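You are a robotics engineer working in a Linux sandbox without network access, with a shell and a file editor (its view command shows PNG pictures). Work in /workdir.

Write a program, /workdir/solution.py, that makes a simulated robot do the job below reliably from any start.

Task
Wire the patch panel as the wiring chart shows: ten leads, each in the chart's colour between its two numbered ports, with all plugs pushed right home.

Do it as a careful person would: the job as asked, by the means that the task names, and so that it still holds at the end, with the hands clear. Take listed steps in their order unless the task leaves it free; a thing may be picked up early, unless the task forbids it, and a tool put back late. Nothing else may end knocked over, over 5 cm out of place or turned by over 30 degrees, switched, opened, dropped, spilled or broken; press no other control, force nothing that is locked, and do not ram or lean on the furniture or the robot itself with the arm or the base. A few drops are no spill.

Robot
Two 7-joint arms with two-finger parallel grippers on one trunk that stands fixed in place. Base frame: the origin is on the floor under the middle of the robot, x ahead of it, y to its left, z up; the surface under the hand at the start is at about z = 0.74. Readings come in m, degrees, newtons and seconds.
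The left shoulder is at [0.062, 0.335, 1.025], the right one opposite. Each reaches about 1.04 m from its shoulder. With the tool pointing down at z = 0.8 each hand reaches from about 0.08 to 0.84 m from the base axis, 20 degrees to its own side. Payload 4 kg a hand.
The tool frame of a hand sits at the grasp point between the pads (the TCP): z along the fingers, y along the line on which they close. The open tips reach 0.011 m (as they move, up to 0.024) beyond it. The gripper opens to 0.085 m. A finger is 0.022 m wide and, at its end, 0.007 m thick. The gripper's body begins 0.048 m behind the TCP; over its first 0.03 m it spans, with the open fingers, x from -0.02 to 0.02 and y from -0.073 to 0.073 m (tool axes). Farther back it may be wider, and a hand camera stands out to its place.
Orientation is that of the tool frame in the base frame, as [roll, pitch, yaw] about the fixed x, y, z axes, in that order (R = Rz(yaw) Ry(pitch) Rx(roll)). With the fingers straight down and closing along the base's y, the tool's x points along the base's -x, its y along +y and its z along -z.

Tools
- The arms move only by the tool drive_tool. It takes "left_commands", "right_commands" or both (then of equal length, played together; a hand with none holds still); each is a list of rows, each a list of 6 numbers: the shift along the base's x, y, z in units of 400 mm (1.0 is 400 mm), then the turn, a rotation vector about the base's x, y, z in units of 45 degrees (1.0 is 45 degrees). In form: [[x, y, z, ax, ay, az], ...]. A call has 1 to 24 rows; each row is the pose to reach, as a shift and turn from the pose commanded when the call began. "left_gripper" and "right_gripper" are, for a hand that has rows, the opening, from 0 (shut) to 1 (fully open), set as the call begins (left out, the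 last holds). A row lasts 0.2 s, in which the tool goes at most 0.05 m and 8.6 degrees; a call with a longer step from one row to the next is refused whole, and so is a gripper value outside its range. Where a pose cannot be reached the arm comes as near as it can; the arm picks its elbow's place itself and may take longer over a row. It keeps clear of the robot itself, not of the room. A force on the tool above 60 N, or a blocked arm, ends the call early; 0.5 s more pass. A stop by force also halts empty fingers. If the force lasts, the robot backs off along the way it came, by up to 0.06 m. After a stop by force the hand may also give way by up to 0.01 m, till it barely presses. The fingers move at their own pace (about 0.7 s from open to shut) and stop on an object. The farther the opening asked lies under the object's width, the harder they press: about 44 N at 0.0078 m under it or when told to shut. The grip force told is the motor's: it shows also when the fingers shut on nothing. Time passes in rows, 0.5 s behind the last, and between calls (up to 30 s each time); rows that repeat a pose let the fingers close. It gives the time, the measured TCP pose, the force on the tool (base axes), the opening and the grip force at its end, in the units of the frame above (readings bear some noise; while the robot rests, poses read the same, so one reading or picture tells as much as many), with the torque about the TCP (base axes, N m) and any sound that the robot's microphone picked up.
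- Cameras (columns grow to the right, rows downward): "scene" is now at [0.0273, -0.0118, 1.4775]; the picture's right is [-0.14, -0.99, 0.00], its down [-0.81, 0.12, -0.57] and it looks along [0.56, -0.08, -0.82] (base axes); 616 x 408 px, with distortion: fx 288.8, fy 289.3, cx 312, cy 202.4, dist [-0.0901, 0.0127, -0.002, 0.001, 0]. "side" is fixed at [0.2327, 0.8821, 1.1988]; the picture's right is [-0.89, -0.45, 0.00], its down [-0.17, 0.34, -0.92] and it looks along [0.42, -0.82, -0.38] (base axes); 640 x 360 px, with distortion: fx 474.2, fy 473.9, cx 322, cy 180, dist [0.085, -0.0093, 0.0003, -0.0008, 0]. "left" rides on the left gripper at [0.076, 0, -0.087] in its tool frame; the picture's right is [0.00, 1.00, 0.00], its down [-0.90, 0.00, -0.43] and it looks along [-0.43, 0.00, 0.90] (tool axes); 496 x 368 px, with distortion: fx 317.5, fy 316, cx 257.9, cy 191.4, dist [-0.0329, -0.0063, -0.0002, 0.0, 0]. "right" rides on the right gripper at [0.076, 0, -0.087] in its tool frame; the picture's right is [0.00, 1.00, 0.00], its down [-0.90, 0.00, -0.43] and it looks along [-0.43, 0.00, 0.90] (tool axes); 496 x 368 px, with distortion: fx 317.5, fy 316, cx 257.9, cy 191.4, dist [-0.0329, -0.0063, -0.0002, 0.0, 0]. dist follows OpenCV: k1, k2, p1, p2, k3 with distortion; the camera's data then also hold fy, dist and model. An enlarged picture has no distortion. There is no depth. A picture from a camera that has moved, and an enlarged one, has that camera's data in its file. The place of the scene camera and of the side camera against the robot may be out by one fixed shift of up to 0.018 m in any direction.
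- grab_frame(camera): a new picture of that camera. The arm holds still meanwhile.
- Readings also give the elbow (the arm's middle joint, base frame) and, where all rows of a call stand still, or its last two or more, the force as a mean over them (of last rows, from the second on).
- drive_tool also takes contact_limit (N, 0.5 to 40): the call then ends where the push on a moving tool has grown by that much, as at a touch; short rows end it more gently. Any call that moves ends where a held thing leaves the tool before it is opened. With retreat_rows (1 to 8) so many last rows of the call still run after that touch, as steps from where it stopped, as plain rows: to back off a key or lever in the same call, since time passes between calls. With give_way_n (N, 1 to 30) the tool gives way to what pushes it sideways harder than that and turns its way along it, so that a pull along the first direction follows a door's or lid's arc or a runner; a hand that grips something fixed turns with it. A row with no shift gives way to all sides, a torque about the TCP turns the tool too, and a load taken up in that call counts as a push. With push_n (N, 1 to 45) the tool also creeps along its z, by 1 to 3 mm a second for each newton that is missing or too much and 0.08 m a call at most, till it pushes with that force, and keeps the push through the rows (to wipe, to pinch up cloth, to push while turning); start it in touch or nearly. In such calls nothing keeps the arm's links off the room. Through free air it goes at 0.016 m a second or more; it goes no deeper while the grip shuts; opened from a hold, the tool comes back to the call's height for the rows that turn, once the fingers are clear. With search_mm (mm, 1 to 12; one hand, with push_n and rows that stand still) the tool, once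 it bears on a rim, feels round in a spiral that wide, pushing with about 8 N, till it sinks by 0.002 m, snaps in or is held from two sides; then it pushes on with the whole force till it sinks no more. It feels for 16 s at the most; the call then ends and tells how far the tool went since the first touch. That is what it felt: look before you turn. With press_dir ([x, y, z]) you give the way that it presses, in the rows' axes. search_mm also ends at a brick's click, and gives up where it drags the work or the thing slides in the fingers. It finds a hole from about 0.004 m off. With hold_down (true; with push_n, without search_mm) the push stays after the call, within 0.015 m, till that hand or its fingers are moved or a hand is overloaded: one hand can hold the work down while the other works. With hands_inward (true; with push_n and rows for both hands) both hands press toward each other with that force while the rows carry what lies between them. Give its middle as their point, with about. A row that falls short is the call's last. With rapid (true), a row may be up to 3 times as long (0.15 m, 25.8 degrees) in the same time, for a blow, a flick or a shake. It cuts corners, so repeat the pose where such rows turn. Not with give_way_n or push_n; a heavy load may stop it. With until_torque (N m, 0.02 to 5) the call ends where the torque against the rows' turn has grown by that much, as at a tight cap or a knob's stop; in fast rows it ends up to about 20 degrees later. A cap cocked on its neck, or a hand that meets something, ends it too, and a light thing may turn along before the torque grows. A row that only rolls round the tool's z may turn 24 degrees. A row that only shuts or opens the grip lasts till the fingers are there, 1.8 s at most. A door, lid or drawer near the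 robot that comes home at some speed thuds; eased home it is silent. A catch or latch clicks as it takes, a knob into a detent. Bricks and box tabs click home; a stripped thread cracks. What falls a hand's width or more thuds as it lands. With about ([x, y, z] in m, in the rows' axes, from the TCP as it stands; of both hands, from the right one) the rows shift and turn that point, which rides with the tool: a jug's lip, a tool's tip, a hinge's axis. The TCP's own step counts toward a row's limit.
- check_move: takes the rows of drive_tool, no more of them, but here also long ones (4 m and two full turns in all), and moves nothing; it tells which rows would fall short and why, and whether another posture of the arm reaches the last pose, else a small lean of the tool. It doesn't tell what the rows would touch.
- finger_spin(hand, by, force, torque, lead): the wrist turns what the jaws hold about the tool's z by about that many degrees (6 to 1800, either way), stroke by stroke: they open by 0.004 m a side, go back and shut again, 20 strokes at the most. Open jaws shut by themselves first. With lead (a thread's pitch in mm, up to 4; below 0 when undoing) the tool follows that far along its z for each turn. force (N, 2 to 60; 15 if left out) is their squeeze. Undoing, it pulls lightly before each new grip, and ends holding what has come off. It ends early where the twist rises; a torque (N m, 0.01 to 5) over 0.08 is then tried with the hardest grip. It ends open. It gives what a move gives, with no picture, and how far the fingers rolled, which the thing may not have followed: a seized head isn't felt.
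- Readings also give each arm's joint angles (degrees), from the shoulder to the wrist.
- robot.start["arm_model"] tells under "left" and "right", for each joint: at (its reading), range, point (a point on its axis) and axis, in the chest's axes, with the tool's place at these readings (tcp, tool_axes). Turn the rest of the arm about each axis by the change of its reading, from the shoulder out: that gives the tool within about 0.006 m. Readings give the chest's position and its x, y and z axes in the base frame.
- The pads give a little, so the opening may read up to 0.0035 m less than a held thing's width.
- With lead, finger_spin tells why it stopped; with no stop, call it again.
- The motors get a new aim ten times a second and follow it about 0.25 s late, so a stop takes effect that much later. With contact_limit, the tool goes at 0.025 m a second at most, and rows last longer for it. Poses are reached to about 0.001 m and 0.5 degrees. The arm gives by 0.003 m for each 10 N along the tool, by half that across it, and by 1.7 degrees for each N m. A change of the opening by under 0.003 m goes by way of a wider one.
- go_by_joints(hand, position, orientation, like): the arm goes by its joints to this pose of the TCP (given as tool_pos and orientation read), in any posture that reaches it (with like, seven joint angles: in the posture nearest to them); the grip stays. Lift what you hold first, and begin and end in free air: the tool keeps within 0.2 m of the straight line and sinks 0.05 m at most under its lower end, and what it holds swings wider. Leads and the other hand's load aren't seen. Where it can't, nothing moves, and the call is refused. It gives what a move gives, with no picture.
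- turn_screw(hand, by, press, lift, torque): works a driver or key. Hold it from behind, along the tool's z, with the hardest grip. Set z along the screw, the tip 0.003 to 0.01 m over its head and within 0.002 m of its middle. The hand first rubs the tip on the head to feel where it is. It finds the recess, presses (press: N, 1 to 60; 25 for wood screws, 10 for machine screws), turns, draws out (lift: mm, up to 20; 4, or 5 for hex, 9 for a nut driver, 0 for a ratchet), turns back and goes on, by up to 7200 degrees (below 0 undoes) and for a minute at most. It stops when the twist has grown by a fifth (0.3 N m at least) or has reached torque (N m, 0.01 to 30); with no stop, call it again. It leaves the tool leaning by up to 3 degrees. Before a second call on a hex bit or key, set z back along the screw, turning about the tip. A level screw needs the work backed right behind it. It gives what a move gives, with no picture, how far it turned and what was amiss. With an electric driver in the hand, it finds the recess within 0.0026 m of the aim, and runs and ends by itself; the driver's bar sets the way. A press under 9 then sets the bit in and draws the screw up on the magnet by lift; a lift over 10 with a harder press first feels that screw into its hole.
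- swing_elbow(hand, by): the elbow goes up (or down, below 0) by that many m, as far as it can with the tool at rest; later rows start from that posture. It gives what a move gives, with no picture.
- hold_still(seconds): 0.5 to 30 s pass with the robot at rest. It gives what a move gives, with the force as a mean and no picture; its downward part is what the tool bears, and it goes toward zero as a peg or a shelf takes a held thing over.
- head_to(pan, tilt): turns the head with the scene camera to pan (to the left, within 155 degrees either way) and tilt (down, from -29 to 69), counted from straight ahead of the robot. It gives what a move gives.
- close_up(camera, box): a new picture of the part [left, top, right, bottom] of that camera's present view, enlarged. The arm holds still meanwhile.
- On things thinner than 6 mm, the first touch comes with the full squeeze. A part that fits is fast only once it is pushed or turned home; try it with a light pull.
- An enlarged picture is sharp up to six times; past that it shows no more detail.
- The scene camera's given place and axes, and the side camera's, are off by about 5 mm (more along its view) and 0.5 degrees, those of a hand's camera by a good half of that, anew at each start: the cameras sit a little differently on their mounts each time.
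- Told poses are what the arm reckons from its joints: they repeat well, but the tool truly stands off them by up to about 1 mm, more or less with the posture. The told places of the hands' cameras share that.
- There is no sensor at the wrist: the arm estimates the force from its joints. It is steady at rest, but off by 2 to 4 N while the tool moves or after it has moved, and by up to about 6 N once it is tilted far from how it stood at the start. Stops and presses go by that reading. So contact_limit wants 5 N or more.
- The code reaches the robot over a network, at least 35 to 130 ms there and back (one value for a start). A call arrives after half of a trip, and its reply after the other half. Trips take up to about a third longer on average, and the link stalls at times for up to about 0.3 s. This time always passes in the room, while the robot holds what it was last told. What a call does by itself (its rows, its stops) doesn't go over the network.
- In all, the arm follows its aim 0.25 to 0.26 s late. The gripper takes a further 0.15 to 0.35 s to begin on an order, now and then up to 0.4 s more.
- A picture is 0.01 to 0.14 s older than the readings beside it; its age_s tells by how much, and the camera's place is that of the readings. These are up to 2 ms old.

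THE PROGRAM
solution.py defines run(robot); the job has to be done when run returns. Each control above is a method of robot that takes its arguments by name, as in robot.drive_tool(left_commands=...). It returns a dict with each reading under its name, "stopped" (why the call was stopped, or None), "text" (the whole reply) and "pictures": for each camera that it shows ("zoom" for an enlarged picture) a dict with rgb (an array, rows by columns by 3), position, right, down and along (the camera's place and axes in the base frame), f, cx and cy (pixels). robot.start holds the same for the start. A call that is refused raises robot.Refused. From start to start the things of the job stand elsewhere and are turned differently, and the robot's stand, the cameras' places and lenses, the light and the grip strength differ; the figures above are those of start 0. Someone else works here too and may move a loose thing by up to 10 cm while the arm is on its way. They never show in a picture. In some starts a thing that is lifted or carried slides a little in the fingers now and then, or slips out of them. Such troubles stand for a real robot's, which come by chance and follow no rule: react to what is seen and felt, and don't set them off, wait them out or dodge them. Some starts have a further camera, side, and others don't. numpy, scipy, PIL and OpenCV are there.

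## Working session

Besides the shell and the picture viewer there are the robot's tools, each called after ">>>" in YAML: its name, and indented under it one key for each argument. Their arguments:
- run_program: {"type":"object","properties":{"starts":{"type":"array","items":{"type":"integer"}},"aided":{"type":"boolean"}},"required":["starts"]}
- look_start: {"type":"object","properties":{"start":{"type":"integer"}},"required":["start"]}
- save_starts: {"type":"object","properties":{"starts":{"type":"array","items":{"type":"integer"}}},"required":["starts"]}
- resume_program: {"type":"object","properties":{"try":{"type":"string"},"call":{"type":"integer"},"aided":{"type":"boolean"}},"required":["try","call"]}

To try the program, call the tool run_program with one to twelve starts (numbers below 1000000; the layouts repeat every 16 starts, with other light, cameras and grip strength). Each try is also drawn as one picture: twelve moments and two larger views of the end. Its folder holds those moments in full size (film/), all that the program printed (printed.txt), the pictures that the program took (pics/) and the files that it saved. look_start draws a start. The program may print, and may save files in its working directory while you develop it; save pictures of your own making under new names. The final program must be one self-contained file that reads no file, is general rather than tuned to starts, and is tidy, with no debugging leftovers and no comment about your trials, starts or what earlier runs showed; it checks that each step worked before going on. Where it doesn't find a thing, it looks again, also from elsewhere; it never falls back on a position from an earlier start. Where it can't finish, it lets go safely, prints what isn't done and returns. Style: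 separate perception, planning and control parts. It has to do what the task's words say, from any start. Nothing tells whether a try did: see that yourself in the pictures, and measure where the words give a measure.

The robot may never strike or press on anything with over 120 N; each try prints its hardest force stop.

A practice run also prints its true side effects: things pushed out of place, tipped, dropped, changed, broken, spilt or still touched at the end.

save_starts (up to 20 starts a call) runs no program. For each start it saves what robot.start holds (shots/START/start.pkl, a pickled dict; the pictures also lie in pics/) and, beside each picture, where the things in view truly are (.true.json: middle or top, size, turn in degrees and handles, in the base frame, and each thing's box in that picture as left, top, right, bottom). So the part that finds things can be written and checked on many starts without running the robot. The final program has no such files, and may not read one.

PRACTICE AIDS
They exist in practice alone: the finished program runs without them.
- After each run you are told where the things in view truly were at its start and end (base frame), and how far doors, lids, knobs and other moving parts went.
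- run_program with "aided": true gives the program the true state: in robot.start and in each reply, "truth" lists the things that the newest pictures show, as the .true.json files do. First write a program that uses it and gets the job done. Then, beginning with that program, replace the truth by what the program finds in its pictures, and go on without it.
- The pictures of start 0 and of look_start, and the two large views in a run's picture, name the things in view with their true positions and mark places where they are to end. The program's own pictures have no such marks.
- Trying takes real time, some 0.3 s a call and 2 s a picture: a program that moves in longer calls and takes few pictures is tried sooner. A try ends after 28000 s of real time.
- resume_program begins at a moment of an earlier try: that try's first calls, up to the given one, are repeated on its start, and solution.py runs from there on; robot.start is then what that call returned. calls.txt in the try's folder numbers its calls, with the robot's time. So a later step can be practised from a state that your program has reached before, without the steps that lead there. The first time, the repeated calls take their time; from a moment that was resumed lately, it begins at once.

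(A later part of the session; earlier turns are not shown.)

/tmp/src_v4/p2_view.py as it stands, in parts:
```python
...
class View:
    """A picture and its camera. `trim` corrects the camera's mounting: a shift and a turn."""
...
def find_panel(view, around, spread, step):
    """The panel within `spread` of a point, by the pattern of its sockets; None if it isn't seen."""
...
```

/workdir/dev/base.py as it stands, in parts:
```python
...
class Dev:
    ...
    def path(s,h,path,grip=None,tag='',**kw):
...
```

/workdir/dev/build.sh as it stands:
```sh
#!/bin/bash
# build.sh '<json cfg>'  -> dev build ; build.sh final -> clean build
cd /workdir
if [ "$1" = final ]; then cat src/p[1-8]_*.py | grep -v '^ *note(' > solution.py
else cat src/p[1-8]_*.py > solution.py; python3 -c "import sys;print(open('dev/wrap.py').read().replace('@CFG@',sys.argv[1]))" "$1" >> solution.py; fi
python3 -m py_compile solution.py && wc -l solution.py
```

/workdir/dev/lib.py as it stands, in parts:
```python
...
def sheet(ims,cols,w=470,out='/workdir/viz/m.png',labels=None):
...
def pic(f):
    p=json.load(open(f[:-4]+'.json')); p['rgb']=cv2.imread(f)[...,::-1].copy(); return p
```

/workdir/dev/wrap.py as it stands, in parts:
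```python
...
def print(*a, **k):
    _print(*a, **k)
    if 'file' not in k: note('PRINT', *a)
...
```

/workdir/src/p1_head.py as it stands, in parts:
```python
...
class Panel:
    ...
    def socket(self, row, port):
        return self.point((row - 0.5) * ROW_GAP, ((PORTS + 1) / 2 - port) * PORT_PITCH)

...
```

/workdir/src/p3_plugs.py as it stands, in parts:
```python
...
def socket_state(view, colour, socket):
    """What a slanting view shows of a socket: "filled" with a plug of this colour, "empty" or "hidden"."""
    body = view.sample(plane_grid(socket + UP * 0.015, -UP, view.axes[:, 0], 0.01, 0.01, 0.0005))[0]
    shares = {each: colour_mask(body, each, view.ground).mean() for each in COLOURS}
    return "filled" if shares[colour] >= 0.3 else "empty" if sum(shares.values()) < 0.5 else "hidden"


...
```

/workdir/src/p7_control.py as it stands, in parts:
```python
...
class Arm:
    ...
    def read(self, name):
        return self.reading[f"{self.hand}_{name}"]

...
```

```bash
cd /workdir; head -75 runs/021_start139/log.txt | cut -c1-230; ls runs/021_start139/pics | sort -n | head; ls runs/021_start139/pics | sort -n | tail -4
```

```text
[1016 0s] === WIRE left yellow lead, TESTER 3 to FIXTURE 4 checkpoint 1016
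[1017 1828s]   . drive l [0.5052, 0.2426, 0.9553] F [-0.2, -0.2, -1.4] w 0.0208 q [-63, 61, -64, 106, -19, 45, 109]  {'stops so far': '1, the hardest at 73 N'}
[1018 1836s]   . go_by l [0.317, 0.1857, 0.9553] F [0.1, 1.5, -1.5] w 0.0208 q [-35, 32, -91, 118, 35, 66, -36]  {'stops so far': '1, the hardest at 73 N'}
[1019 1838s]   . drive l [0.3166, 0.1855, 0.867] F [0.3, 0.5, 0.4] w 0.028 q [-23, 37, -75, 127, 47, 52, -47] {'left_gripper': 0.32941176470588235} {'stops so far': '1, the hardest at 73 N'}
[1020 1838s] plugs yellow [([0.323, 0.176], 100, 1.25)]
[1021 1841s]   . drive l [0.2878, 0.202, 0.8436] F [1.3, 0.0, -0.9] w 0.028 q [-25, 46, -83, 135, 59, 57, -18]  {'stops so far': '1, the hardest at 73 N'}
[1022 1841s] plugs yellow [([0.324, 0.176], 110, 1.25)]
[1023 1842s]   . drive l [0.3473, 0.2123, 0.8437] F [0.0, 1.0, -0.7] w 0.028 q [-28, 51, -81, 126, 60, 62, -8]  {'stops so far': '1, the hardest at 73 N'}
[1024 1842s] plugs yellow [([0.324, 0.176], 100, 1.25)]
[1024 1842s] measure_lying_plug yellow [0.3247 0.1734 0.7498] az 103 pitch 20 low -0.8 score 0.88  cpu 1.4
[1024 1842s] obstructed False
[1025 1845s]   . drive l [0.3254, 0.1697, 0.8234] F [-1.0, 1.7, -1.7] w 0.028 q [-8, 51, -71, 121, 57, 66, -20] {'left_gripper': 0.32941176470588235} {'stops so far': '1, the hardest at 73 N'}
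[1026 1846s]   . drive l [0.3251, 0.1703, 0.7863] F [1.8, 0.6, 0.5] w 0.028 q [-5, 55, -67, 123, 63, 63, -24]  {'stops so far': '1, the hardest at 73 N'}
[1027 1848s]   . drive l [0.3254, 0.1706, 0.7736] F [0.3, 0.6, 0.5] w 0.028 q [-4, 56, -65, 123, 65, 62, -25] {'contact_limit': 9.0} {'stops so far': '1, the hardest at 73 N'}
[1028 1849s]   . drive l [0.3254, 0.1706, 0.7738] F [0.0, 0.9, 0.4] w 0.0116 q [-4, 56, -65, 123, 65, 62, -25] {'left_gripper': 0.0} {'stops so far': '1, the hardest at 73 N'}
[1029 1852s]   . drive l [0.3649, 0.1443, 0.8532] F [-1.7, 1.8, -0.8] w 0.0116 q [-53, 66, -79, 139, 90, 20, -10]  {'stops so far': '1, the hardest at 73 N'}
[1030 1854s]   . drive l [0.3737, 0.145, 0.8495] F [-2.0, 1.2, -1.1] w 0.0116 q [-63, 87, -78, 137, 82, 20, 16]  {'stops so far': '1, the hardest at 73 N'}
[1031 1854s] measure_held_plug yellow score 2.74 dtip ax 0.2 n -1.3 y 1.7 rot -0.6  cpu 0.1
[1032 1856s]   . drive l [0.4303, 0.1295, 0.8306] F [-2.3, 2.1, -0.8] w 0.0116 q [-57, 92, -79, 127, 76, 23, 25]  {'stops so far': '1, the hardest at 73 N'}
[1033 1857s]   . drive l [0.4297, 0.1301, 0.818] F [-2.6, 2.5, 1.5] w 0.0116 q [-57, 93, -78, 127, 78, 23, 25] {'contact_limit': 9.0} {'stops so far': '1, the hardest at 73 N'}
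[1033 1857s] entered 0 4 [-0.9  0.3 -6.2]
[1034 1859s]   . drive l [0.4293, 0.1304, 0.8093] F [-5.1, 8.0, 22.5] w 0.0116 q [-58, 96, -76, 126, 78, 23, 28] {'push_n': 26.0} {'heard': 'snap', 'stops so far': '1, the hardest at 73 N'}
[1035 1861s]   . drive l [0.4293, 0.1305, 0.8093] F [-0.6, 1.2, -0.4] w 0.0204 q [-58, 95, -76, 126, 78, 22, 28] {'left_gripper': 0.24705882352941178} {'stops so far': '1, the hardest at 73 N'}
[1036 1862s]   . drive l [0.4226, 0.1727, 0.8375] F [-0.7, 1.3, -1.0] w 0.0204 q [-65, 95, -83, 126, 66, 32, 36] {'left_gripper': 0.24705882352941178} {'stops so far': '1, the hardest at 73 N'}
[1037 1863s]   . drive l [0.4212, 0.1741, 0.8479] F [-1.1, 0.9, 1.2] w 0.0204 q [-66, 95, -85, 127, 65, 32, 37]  {'stops so far': '1, the hardest at 73 N'}
[1038 1863s] seating_gap yellow 0.2  cpu 0.1
[1039 1865s]   . drive l [0.5118, 0.2067, 0.8451] F [-2.1, 1.7, 0.3] w 0.0204 q [-63, 104, -92, 108, 55, 47, 54] {'left_gripper': 0.24705882352941178} {'stops so far': '1, the hardest at 73 N'}
[1040 1865s] seating_gap yellow inf  cpu 0.0
[1041 1866s]   . drive l [0.4849, 0.2162, 0.8543] F [-1.0, 0.9, -0.2] w 0.0204 q [-66, 102, -92, 112, 54, 46, 53] {'left_gripper': 0.24705882352941178} {'stops so far': '1, the hardest at 73 N'}
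[1042 1866s] seating_gap yellow inf  cpu 0.0
[1042 1866s] PRINT yellow lead, TESTER 3 to FIXTURE 4: the plug did not stay in TESTER 3
[1043 1868s]   . drive l [0.4851, 0.2159, 0.8543] F [-1.2, 1.0, -0.1] w 0.0276 q [-66, 102, -92, 112, 54, 46, 53] {'left_gripper': 0.32941176470588235} {'stops so far': '1, the hardest at 73 N'}
[1044 1869s]   . drive l [0.479, 0.252, 0.8911] F [-1.5, 1.2, -1.8] w 0.0276 q [-70, 100, -97, 110, 49, 53, 54]  {'stops so far': '1, the hardest at 73 N'}
[1045 1870s]   . drive l [0.4789, 0.2522, 0.9555] F [-0.6, 1.6, -0.9] w 0.0276 q [-69, 94, -103, 110, 44, 54, 50]  {'stops so far': '1, the hardest at 73 N'}
[1046 1876s]   . go_by l [0.2995, 0.1662, 0.9553] F [-0.3, 1.2, -1.1] w 0.0276 q [-40, 34, -105, 127, 45, 61, -53]  {'stops so far': '1, the hardest at 73 N'}
[1047 1878s]   . drive l [0.2992, 0.1658, 0.8605] F [0.4, 0.0, -0.4] w 0.0276 q [-23, 35, -80, 138, 62, 44, -67] {'left_gripper': 0.32941176470588235} {'stops so far': '1, the hardest at 73 N'}
[1048 1878s] plugs yellow []
[1049 1880s]   . drive l [0.2983, 0.1096, 0.9813] F [-0.9, 0.6, -1.9] w 0.0276 q [-19, 21, -86, 116, 34, 62, -82] {'left_gripper': 0.32941176470588235} {'stops so far': '1, the hardest at 73 N'}
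[1050 1880s] plugs yellow []
[1051 1884s]   . go_by l [0.3279, 0.2595, 0.9807] F [0.1, 0.1, -1.0] w 0.0276 q [-64, 31, -111, 125, 40, 65, -66]  {'stops so far': '1, the hardest at 73 N'}
[1052 1885s]   . drive l [0.3278, 0.2594, 0.9806] F [0.5, 0.4, -0.9] w 0.0276 q [-64, 30, -111, 125, 40, 65, -66] {'left_gripper': 0.32941176470588235} {'stops so far': '1, the hardest at 73 N'}
[1053 1885s] plugs yellow []
[1053 1885s] PRINT yellow lead, TESTER 3 to FIXTURE 4: the free plug cannot be taken where it lies, so the lead is laid anew
[1054 1896s]   . go_by l [0.4215, 0.174, 0.9553] F [-2.1, 2.0, 0.6] w 0.0276 q [-61, 49, -63, 126, -39, 32, 124]  {'stops so far': '1, the hardest at 73 N'}
[1055 1898s]   . drive l [0.4216, 0.1734, 0.8479] F [-1.2, -0.3, -0.3] w 0.0204 q [-57, 67, -56, 127, -35, 19, 136] {'left_gripper': 0.24705882352941178} {'stops so far': '1, the hardest at 73 N'}
[1056 1898s] seating_gap yellow 0.4  cpu 0.1
[1057 1900s]   . drive l [0.4293, 0.1304, 0.8112] F [-0.8, 1.0, -0.1] w 0.0204 q [-52, 77, -58, 127, -35, 7, 137]  {'stops so far': '1, the hardest at 73 N'}
[1058 1901s]   . drive l [0.4291, 0.1304, 0.8113] F [-1.0, 0.9, 0.5] w 0.0116 q [-52, 77, -58, 127, -35, 7, 137] {'left_gripper': 0.0} {'stops so far': '1, the hardest at 73 N'}
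[1059 1903s]   . drive l [0.4287, 0.1309, 0.831] F [-0.2, 1.0, -0.9] w 0.0116 q [-52, 74, -59, 127, -36, 9, 135]  {'heard': 'pop', 'stops so far': '1, the hardest at 73 N'}
[1060 1905s]   . drive l [0.374, 0.1453, 0.8502] F [-2.1, 1.3, -1.2] w 0.0116 q [-59, 73, -62, 137, -34, 5, 135]  {'stops so far': '1, the hardest at 73 N'}
[1061 1911s]   . drive l [0.3219, 0.25, 1.0547] F [0.0, 0.6, -1.1] w 0.0116 q [-137, 10, -146, 114, -3, 68, 73]  {'stops so far': '1, the hardest at 73 N'}
[1062 1913s]   . drive l [0.3276, 0.2553, 1.0651] F [-1.2, -0.4, -1.3] w 0.0116 q [-135, 1, -151, 104, 4, 80, 53]  {'stops so far': '1, the hardest at 73 N'}
[1063 1916s]   . drive l [0.315, 0.2586, 1.0095] F [-1.0, 2.1, 0.1] w 0.0116 q [-95, 44, -83, 129, -18, 52, 130]  {'stops so far': '1, the hardest at 73 N'}
[1064 1919s]   . drive l [0.4357, 0.2409, 0.8796] F [-2.7, 2.0, -1.4] w 0.0116 q [-65, 63, -59, 118, -15, 36, 127]  {'stops so far': '1, the hardest at 73 N'}
[1065 1920s]   . drive l [0.4748, 0.2375, 0.8471] F [-1.5, 0.4, -1.3] w 0.0116 q [-60, 68, -55, 113, -19, 33, 121]  {'stops so far': '1, the hardest at 73 N'}
[1066 1920s] measure_held_plug yellow score 3.02 dtip ax 0.4 n 0.5 y 0.3 rot 2.2  cpu 0.1
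[1067 1923s]   . drive l [0.5198, 0.1614, 0.8317] F [-1.5, 1.9, -0.4] w 0.0116 q [-48, 70, -56, 110, -21, 24, 116]  {'stops so far': '1, the hardest at 73 N'}
[1068 1925s]   . drive l [0.5194, 0.1616, 0.8245] F [-1.0, 1.3, -0.4] w 0.0116 q [-48, 71, -56, 110, -20, 24, 117] {'contact_limit': 9.0} {'stopped': "stopped in row 4 (left hand): LIMIT", 'stops so far': '1, the hardest at 73 N'}
[1069 1929s]   . drive l [0.5193, 0.1627, 0.8114] F [-0.6, 1.1, 1.0] w 0.0116 q [-48, 75, -56, 109, -19, 24, 118] {'push_n': 15.0, 'search_mm': 4.0} {'stopped': 'stopped in row 4 (left hand): it sank and bears again, or is held fr
[1069 1929s] entered 1 3 [ -0.1  -0.1 -13.8]
[1070 1931s]   . drive l [0.5192, 0.1629, 0.8109] F [-1.7, 4.5, 25.1] w 0.0116 q [-49, 76, -56, 108, -18, 24, 119] {'push_n': 26.0} {'stops so far': '1, the hardest at 73 N'}
[1071 1932s]   . drive l [0.5192, 0.1629, 0.8109] F [-0.7, 1.3, -0.1] w 0.0204 q [-49, 76, -56, 108, -18, 24, 119] {'left_gripper': 0.24705882352941178} {'stops so far': '1, the hardest at 73 N'}
[1072 1934s]   . drive l [0.512, 0.2068, 0.837] F [-1.1, 0.4, -0.2] w 0.0204 q [-54, 71, -56, 108, -18, 31, 117] {'left_gripper': 0.24705882352941178} {'stops so far': '1, the hardest at 73 N'}
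[1073 1935s]   . drive l [0.512, 0.2068, 0.8478] F [-0.2, 0.7, -0.7] w 0.0204 q [-55, 70, -57, 108, -18, 32, 117]  {'stops so far': '1, the hardest at 73 N'}
[1074 1935s] seating_gap yellow 0.1  cpu 0.1
[1075 1936s]   . drive l [0.5051, 0.2426, 0.9119] F [-1.4, 0.5, -0.1] w 0.0204 q [-60, 62, -59, 107, -20, 42, 113]  {'stops so far': '1, the hardest at 73 N'}
[1076 1937s]   . drive l [0.505, 0.2421, 0.9549] F [-1.9, 2.1, -1.4] w 0.0204 q [-61, 57, -62, 106, -21, 46, 110]  {'stops so far': '1, the hardest at 73 N'}
[1077 1945s]   . go_by l [0.3173, 0.1857, 0.9547] F [0.4, 0.3, -1.1] w 0.0204 q [-35, 32, -91, 118, 35, 67, -37]  {'stops so far': '1, the hardest at 73 N'}
[1078 1947s]   . drive l [0.3166, 0.1854, 0.8667] F [-0.1, 0.7, -0.8] w 0.0276 q [-23, 38, -75, 127, 48, 53, -47] {'left_gripper': 0.32941176470588235} {'stops so far': '1, the hardest at 73 N'}
[1079 1947s] plugs yellow []
[1080 1949s]   . drive l [0.298, 0.1413, 0.9807] F [0.3, 0.4, -0.2] w 0.0276 q [-35, 13, -91, 120, 25, 57, -68] {'left_gripper': 0.32941176470588235} {'stops so far': '1, the hardest at 73 N'}
[1081 1949s] plugs yellow []
[1082 1953s]   . go_by l [0.3283, 0.292, 0.9805] F [-0.9, 0.2, -1.5] w 0.0276 q [-71, 33, -114, 126, 41, 67, -61]  {'stops so far': '1, the hardest at 73 N'}
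[1083 1954s]   . drive l [0.3283, 0.2918, 0.9805] F [-0.9, 0.1, -1.6] w 0.0276 q [-71, 33, -114, 126, 41, 67, -61] {'left_gripper': 0.32941176470588235} {'stops so far': '1, the hardest at 73 N'}
[1084 1954s] plugs yellow []
1082_zoom.json
1082_zoom.png
1086_left.json
1086_left.png
1088_zoom.json
1088_zoom.png
1090_zoom.json
1090_zoom.png
1097_zoom.json
1097_zoom.png
1564_scene.json
1564_scene.png
1565_zoom.json
1565_zoom.png
```

View /workdir/runs/021_start139/film.png

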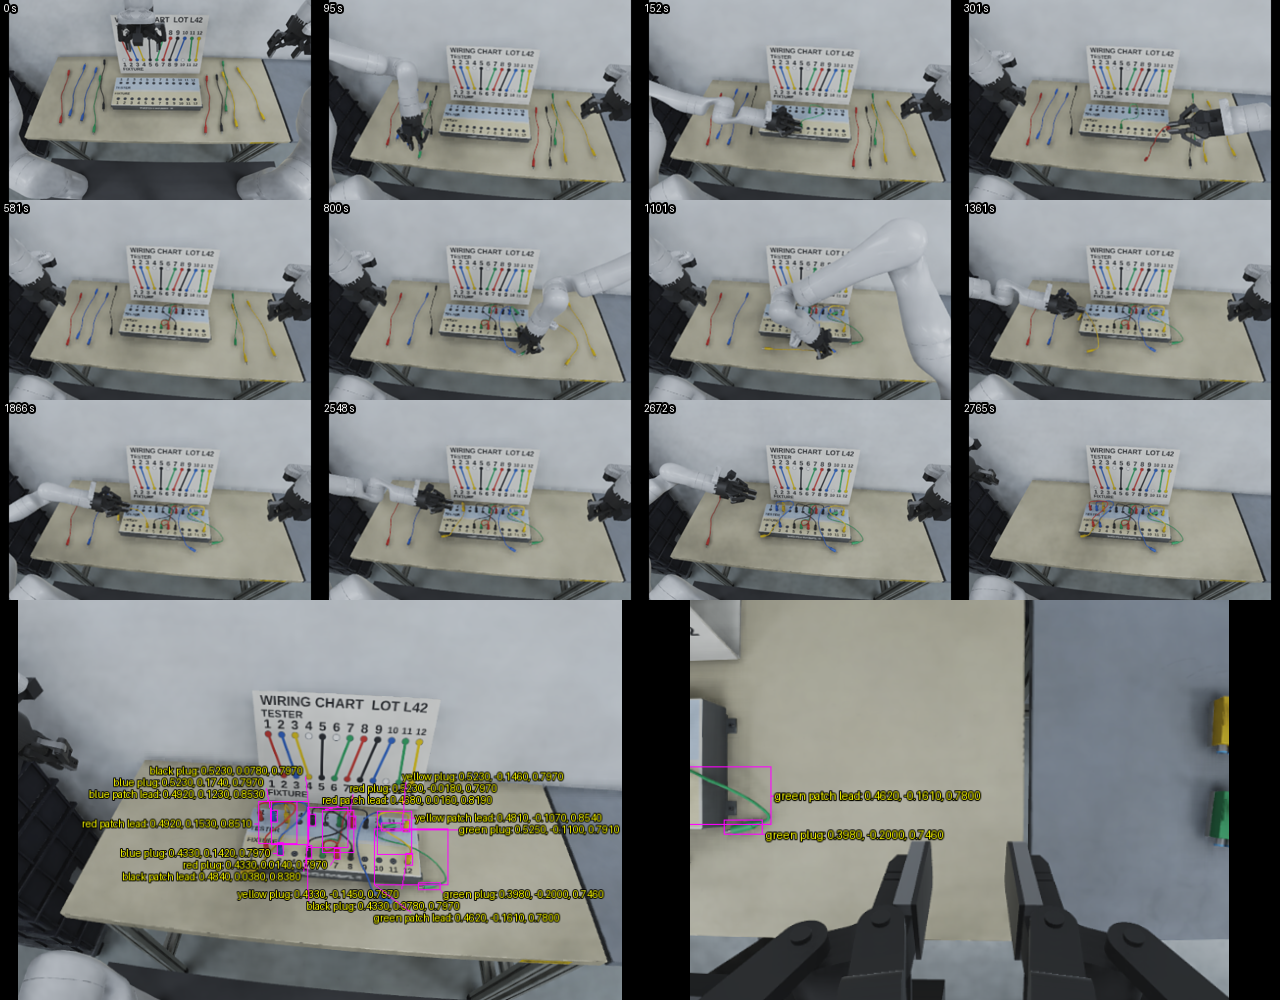

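```bash
cd /workdir; grep -v ' \. ' runs/021_start139/log.txt | sed -n '20,110p' | cut -c1-150; cat > /tmp/t.py <<'E'
exec(open('/workdir/dev/lib.py').read())
key=lambda f:int(os.path.basename(f).split('_')[0])
R='runs/021_start139'
sc=sorted(glob.glob('runs/020_start139/pics/*_scene.png'),key=key); rough=find_panel(View(pic(sc[1])),(0.56,0.05),(0.22,0.35),0.002); print(rough)
v=View(pic(R+'/pics/1565_zoom.png'))
CH={1:(2,'red'),2:(3,'blue'),3:(4,'yellow'),5:(5,'black'),7:(6,'green'),8:(7,'red'),9:(8,'black'),10:(9,'blue'),11:(11,'green'),12:(12,'yellow')}
print([(t,socket_state(v,c,rough.socket(1,t))[0],socket_state(v,c,rough.socket(0,f))[0]) for t,(f,c) in CH.items()])
fs=[f for f in sorted(glob.glob(R+'/pics/*_left.png'),key=key)][1:12]+[R+'/pics/1565_zoom.png']
sheet([cv2.imread(f) for f in fs],4,470,labels=[os.path.basename(f) for f in fs])
E
python3 /tmp/t.py
```

```text
[1074 1935s] seating_gap yellow 0.1  cpu 0.1
[1079 1947s] plugs yellow []
[1081 1949s] plugs yellow []
[1084 1954s] plugs yellow []
[1084 1954s] PRINT yellow lead, TESTER 3 to FIXTURE 4: the free plug cannot be taken where it lies, so the lead is laid anew
[1087 1966s] seating_gap yellow 0.1  cpu 0.1
[1097 1989s] measure_held_plug yellow score 3.02 dtip ax 0.4 n -0.5 y 0.7 rot 0.7  cpu 0.1
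[1099 1993s] entered 1 3 [-0.1  0.1 -6.3]
[1104 1999s] seating_gap yellow 0.0  cpu 0.1
[1109 2011s] plugs yellow []
[1111 2013s] plugs yellow []
[1114 2018s] plugs yellow []
[1114 2018s] PRINT yellow lead, TESTER 3 to FIXTURE 4: the free plug cannot be taken where it lies, so the lead is laid anew
[1117 2030s] seating_gap yellow 0.2  cpu 0.1
[1127 2052s] measure_held_plug yellow score 3.00 dtip ax 0.5 n -0.0 y 0.3 rot 1.6  cpu 0.1
[1129 2057s] entered 1 3 [-0.4  1.  -6.2]
[1134 2062s] seating_gap yellow 0.5  cpu 0.0
[1139 2075s] plugs yellow []
[1141 2077s] plugs yellow []
[1144 2081s] plugs yellow []
[1144 2081s] PRINT yellow lead, TESTER 3 to FIXTURE 4: the free plug cannot be taken where it lies, so the lead is laid anew
[1147 2094s] seating_gap yellow 0.5  cpu 0.0
[1157 2116s] measure_held_plug yellow score 3.00 dtip ax 0.2 n -0.7 y 0.7 rot -0.2  cpu 0.2
[1160 2125s] entered 1 3 [ -0.4  -0.1 -13.6]
[1165 2130s] seating_gap yellow 0.0  cpu 0.1
[1170 2143s] plugs yellow []
[1172 2145s] plugs yellow []
[1175 2150s] plugs yellow []
[1175 2150s] PRINT yellow lead, TESTER 3 to FIXTURE 4: the free plug cannot be taken where it lies, so the lead is laid anew
[1178 2162s] seating_gap yellow 0.0  cpu 0.1
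[1188 2185s] measure_held_plug yellow score 3.03 dtip ax 0.6 n 0.2 y 1.3 rot 2.1  cpu 0.1
[1190 2189s] entered 1 3 [-0.3  0.  -5.9]
[1195 2195s] seating_gap yellow 0.1  cpu 0.1
[1200 2207s] plugs yellow []
[1202 2210s] plugs yellow []
[1205 2214s] plugs yellow []
[1205 2214s] PRINT yellow lead, TESTER 3 to FIXTURE 4: the free plug cannot be taken where it lies, so the lead is laid anew
[1208 2226s] seating_gap yellow 0.1  cpu 0.1
[1218 2249s] measure_held_plug yellow score 3.02 dtip ax 0.3 n -0.4 y 1.4 rot 0.5  cpu 0.1
[1220 2254s] entered 1 3 [-0.9  0.3 -5.2]
[1225 2259s] seating_gap yellow 0.1  cpu 0.0
[1230 2271s] plugs yellow []
[1232 2274s] plugs yellow []
[1235 2278s] plugs yellow []
[1235 2278s] PRINT yellow lead, TESTER 3 to FIXTURE 4: the free plug cannot be taken where it lies, so the lead is laid anew
[1238 2291s] seating_gap yellow 0.1  cpu 0.1
[1248 2313s] measure_held_plug yellow score 3.02 dtip ax 0.0 n 1.1 y 0.4 rot 2.0  cpu 0.1
[1250 2318s] entered 1 3 [-0.3  0.6 -6.3]
[1255 2323s] seating_gap yellow 0.3  cpu 0.1
[1260 2336s] plugs yellow []
[1262 2339s] plugs yellow []
[1265 2343s] plugs yellow []
[1265 2343s] PRINT yellow lead, TESTER 3 to FIXTURE 4: the free plug cannot be taken where it lies, so the lead is laid anew
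[1268 2356s] seating_gap yellow 0.2  cpu 0.1
[1278 2378s] measure_held_plug yellow score 3.04 dtip ax 0.0 n -0.3 y 0.4 rot 0.1  cpu 0.1
[1280 2383s] entered 1 3 [-0.3  0.1 -5. ]
[1285 2388s] seating_gap yellow 0.1  cpu 0.1
[1290 2400s] plugs yellow []
[1292 2403s] plugs yellow []
[1295 2407s] plugs yellow []
[1295 2407s] PRINT yellow lead, TESTER 3 to FIXTURE 4: the free plug cannot be taken where it lies, so the lead is laid anew
[1298 2420s] seating_gap yellow 0.1  cpu 0.1
[1308 2442s] measure_held_plug yellow score 3.05 dtip ax 0.3 n -0.5 y 0.5 rot 0.5  cpu 0.2
[1310 2447s] entered 1 3 [-0.1  0.3 -6.1]
[1315 2452s] seating_gap yellow 0.1  cpu 0.1
[1320 2465s] plugs yellow []
[1322 2467s] plugs yellow []
[1325 2472s] plugs yellow []
[1325 2472s] PRINT yellow lead, TESTER 3 to FIXTURE 4: the free plug cannot be taken where it lies, so the lead is laid anew
[1328 2484s] seating_gap yellow 0.1  cpu 0.1
[1338 2507s] measure_held_plug yellow score 3.03 dtip ax 0.2 n -0.4 y 0.8 rot 0.3  cpu 0.1
[1340 2512s] entered 1 3 [-0.8  0.2 -5.8]
[1345 2517s] seating_gap yellow 0.2  cpu 0.0
[1350 2529s] plugs yellow []
[1352 2531s] plugs yellow []
[1355 2536s] plugs yellow []
[1355 2536s] PRINT yellow lead, TESTER 3 to FIXTURE 4: the free plug cannot be taken where it lies, so the lead is laid anew
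[1358 2548s] seating_gap yellow 0.1  cpu 0.0
[1368 2571s] measure_held_plug yellow score 3.04 dtip ax 0.4 n -0.6 y 0.9 rot 0.5  cpu 0.1
[1370 2575s] entered 1 3 [-0.4 -0.5 -5.9]
[1375 2581s] seating_gap yellow 0.3  cpu 0.1
[1378 2583s] === WIRE left blue lead, TESTER 2 to FIXTURE 3 checkpoint 1378
[1382 2594s] plugs blue [([0.349, 0.373], -180, 1.24)]
[1384 2597s] plugs blue [([0.349, 0.373], -180, 1.25)]
[1386 2599s] plugs blue [([0.349, 0.373], -180, 1.25)]
[1386 2599s] measure_lying_plug blue [0.3496 0.3722 0.7459] az 179 pitch 0 low -0.1 score 0.87 truth-est [0.3506 0.8141 0.1446] cpu 0.9
[1386 2599s] obstructed False
[1396 2620s] measure_held_plug blue score 1.82 dtip ax 0.5 n -1.6 y 1.2 rot -0.8 truth-est [ 0.8044 -0.5805  0.9277] cpu 0.1
[1398 2625s] entered 1 2 [-0.4 -0.6 -5.4]
[1403 2631s] seating_gap blue 0.4 truth-est [0.777  0.5138 0.0442] cpu 0.1
[1408 2640s] plugs blue [([0.334, 0.207], 160, 1.2)]
Panel(centre=array([0.494, 0.032, 0.785]), yaw=np.float64(0.0))
[(1, 'f', 'f'), (2, 'f', 'f'), (3, 'f', 'e'), (5, 'f', 'f'), (7, 'f', 'f'), (8, 'f', 'f'), (9, 'f', 'f'), (10, 'f', 'e'), (11, 'f', 'e'), (12, 'f', 'f')]
```

View /workdir/viz/m.png

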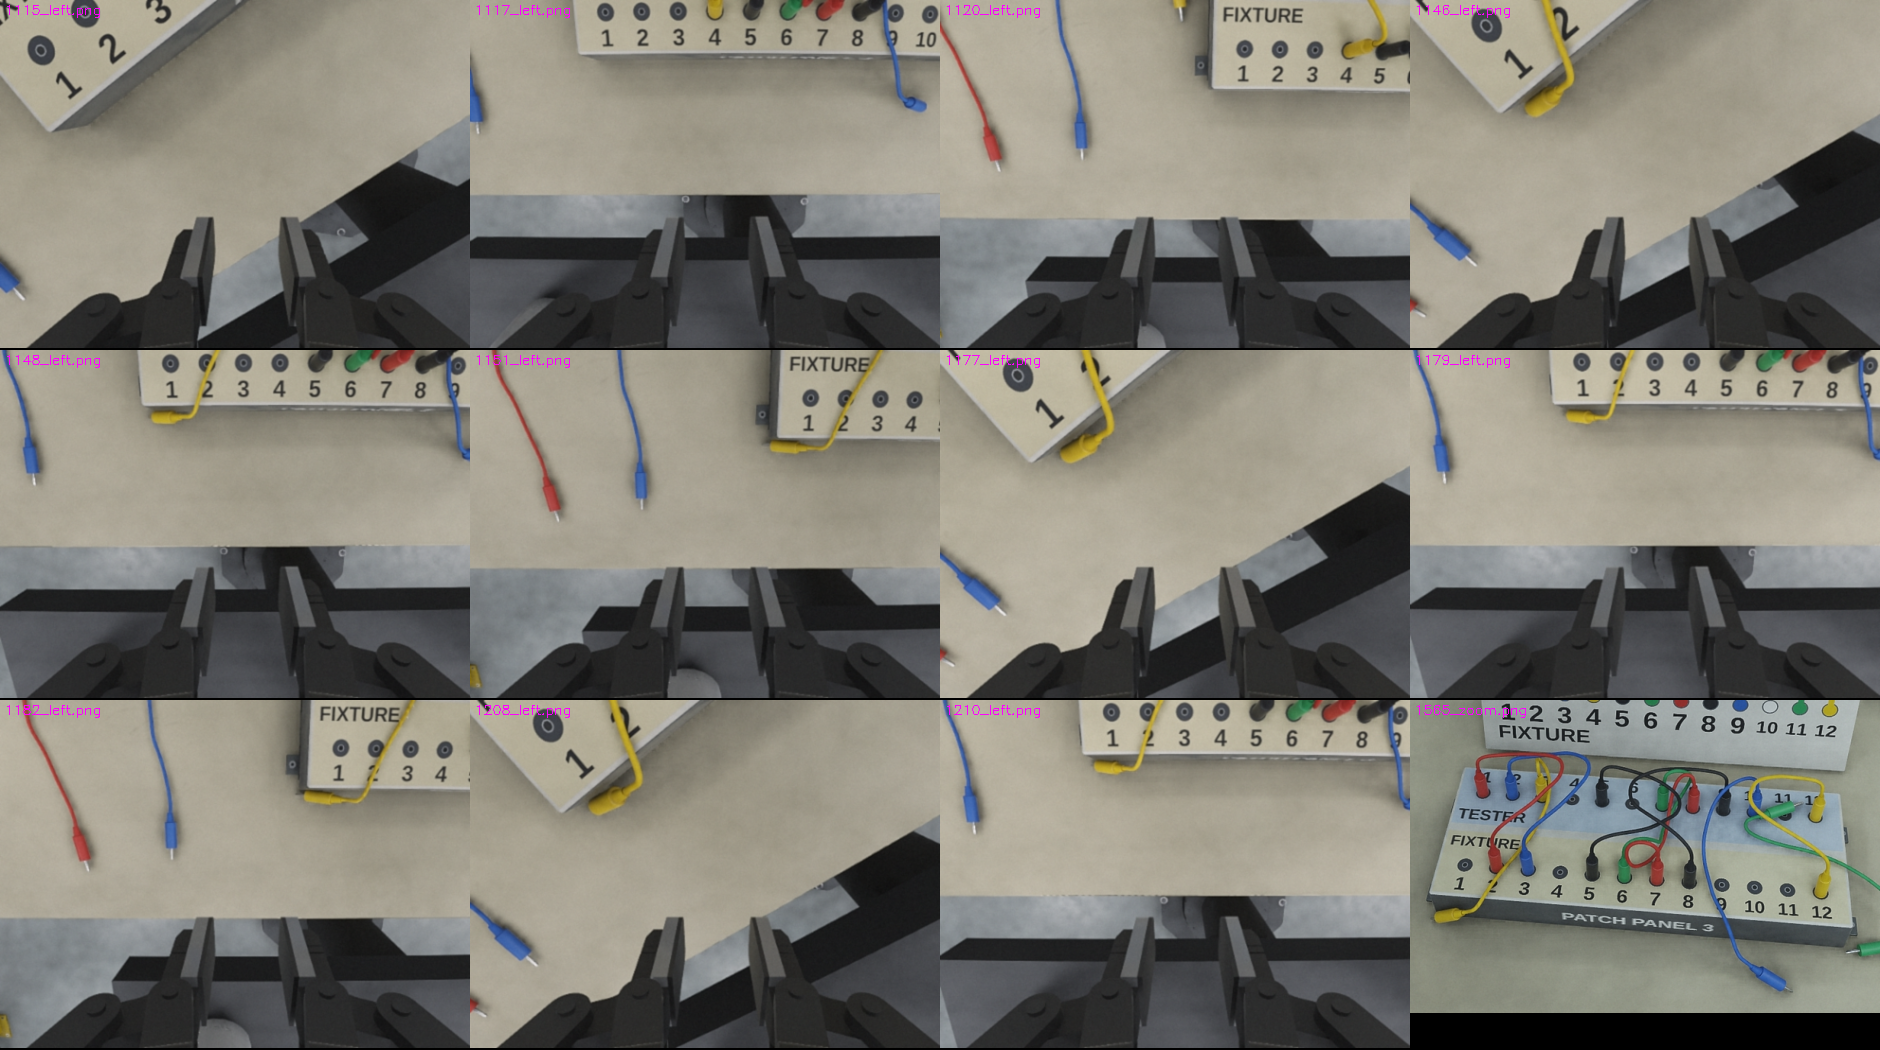

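```bash
cd /workdir; dev/build.sh final; cat > dev/tidy.py <<'E'
import ast,re,collections
s=open('/workdir/solution.py').read(); t=ast.parse(s)
names=collections.Counter(re.findall(r'[A-Za-z_]\w*',s))
for n in ast.walk(t):
    if isinstance(n,(ast.FunctionDef,ast.ClassDef)) and names[n.name]<2 and not n.name.startswith('__'): print('unused def',n.name)
    if isinstance(n,ast.Name) and isinstance(n.ctx,ast.Store) and names[n.id]<2 and n.id!='_': print('unused',n.id,n.lineno)
    if isinstance(n,ast.alias) and names[n.asname or n.name]<2: print('unused import',n.name)
    if isinstance(n,ast.FunctionDef):
        used={x.id for x in ast.walk(n) if isinstance(x,ast.Name) and isinstance(x.ctx,ast.Load)}
        for a in n.args.args:
            if a.arg not in used and a.arg!='self': print('unused arg',n.name,a.arg)
        for x in ast.walk(n):
            if isinstance(x,ast.Name) and isinstance(x.ctx,ast.Store) and x.id not in used and x.id!='_': print('unused local',n.name,x.id)
print('longest',max(map(len,s.split('\n'))),[i+1 for i,l in enumerate(s.split('\n')) if len(l)>120], 'note' in names, 'open' in [x.func.id for x in ast.walk(t) if isinstance(x,ast.Call) and isinstance(x.func,ast.Name)])
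E
python3 dev/tidy.py
```

```text
1631 solution.py
longest 124 [706, 764, 835, 846, 890, 1256, 1627] False False
```

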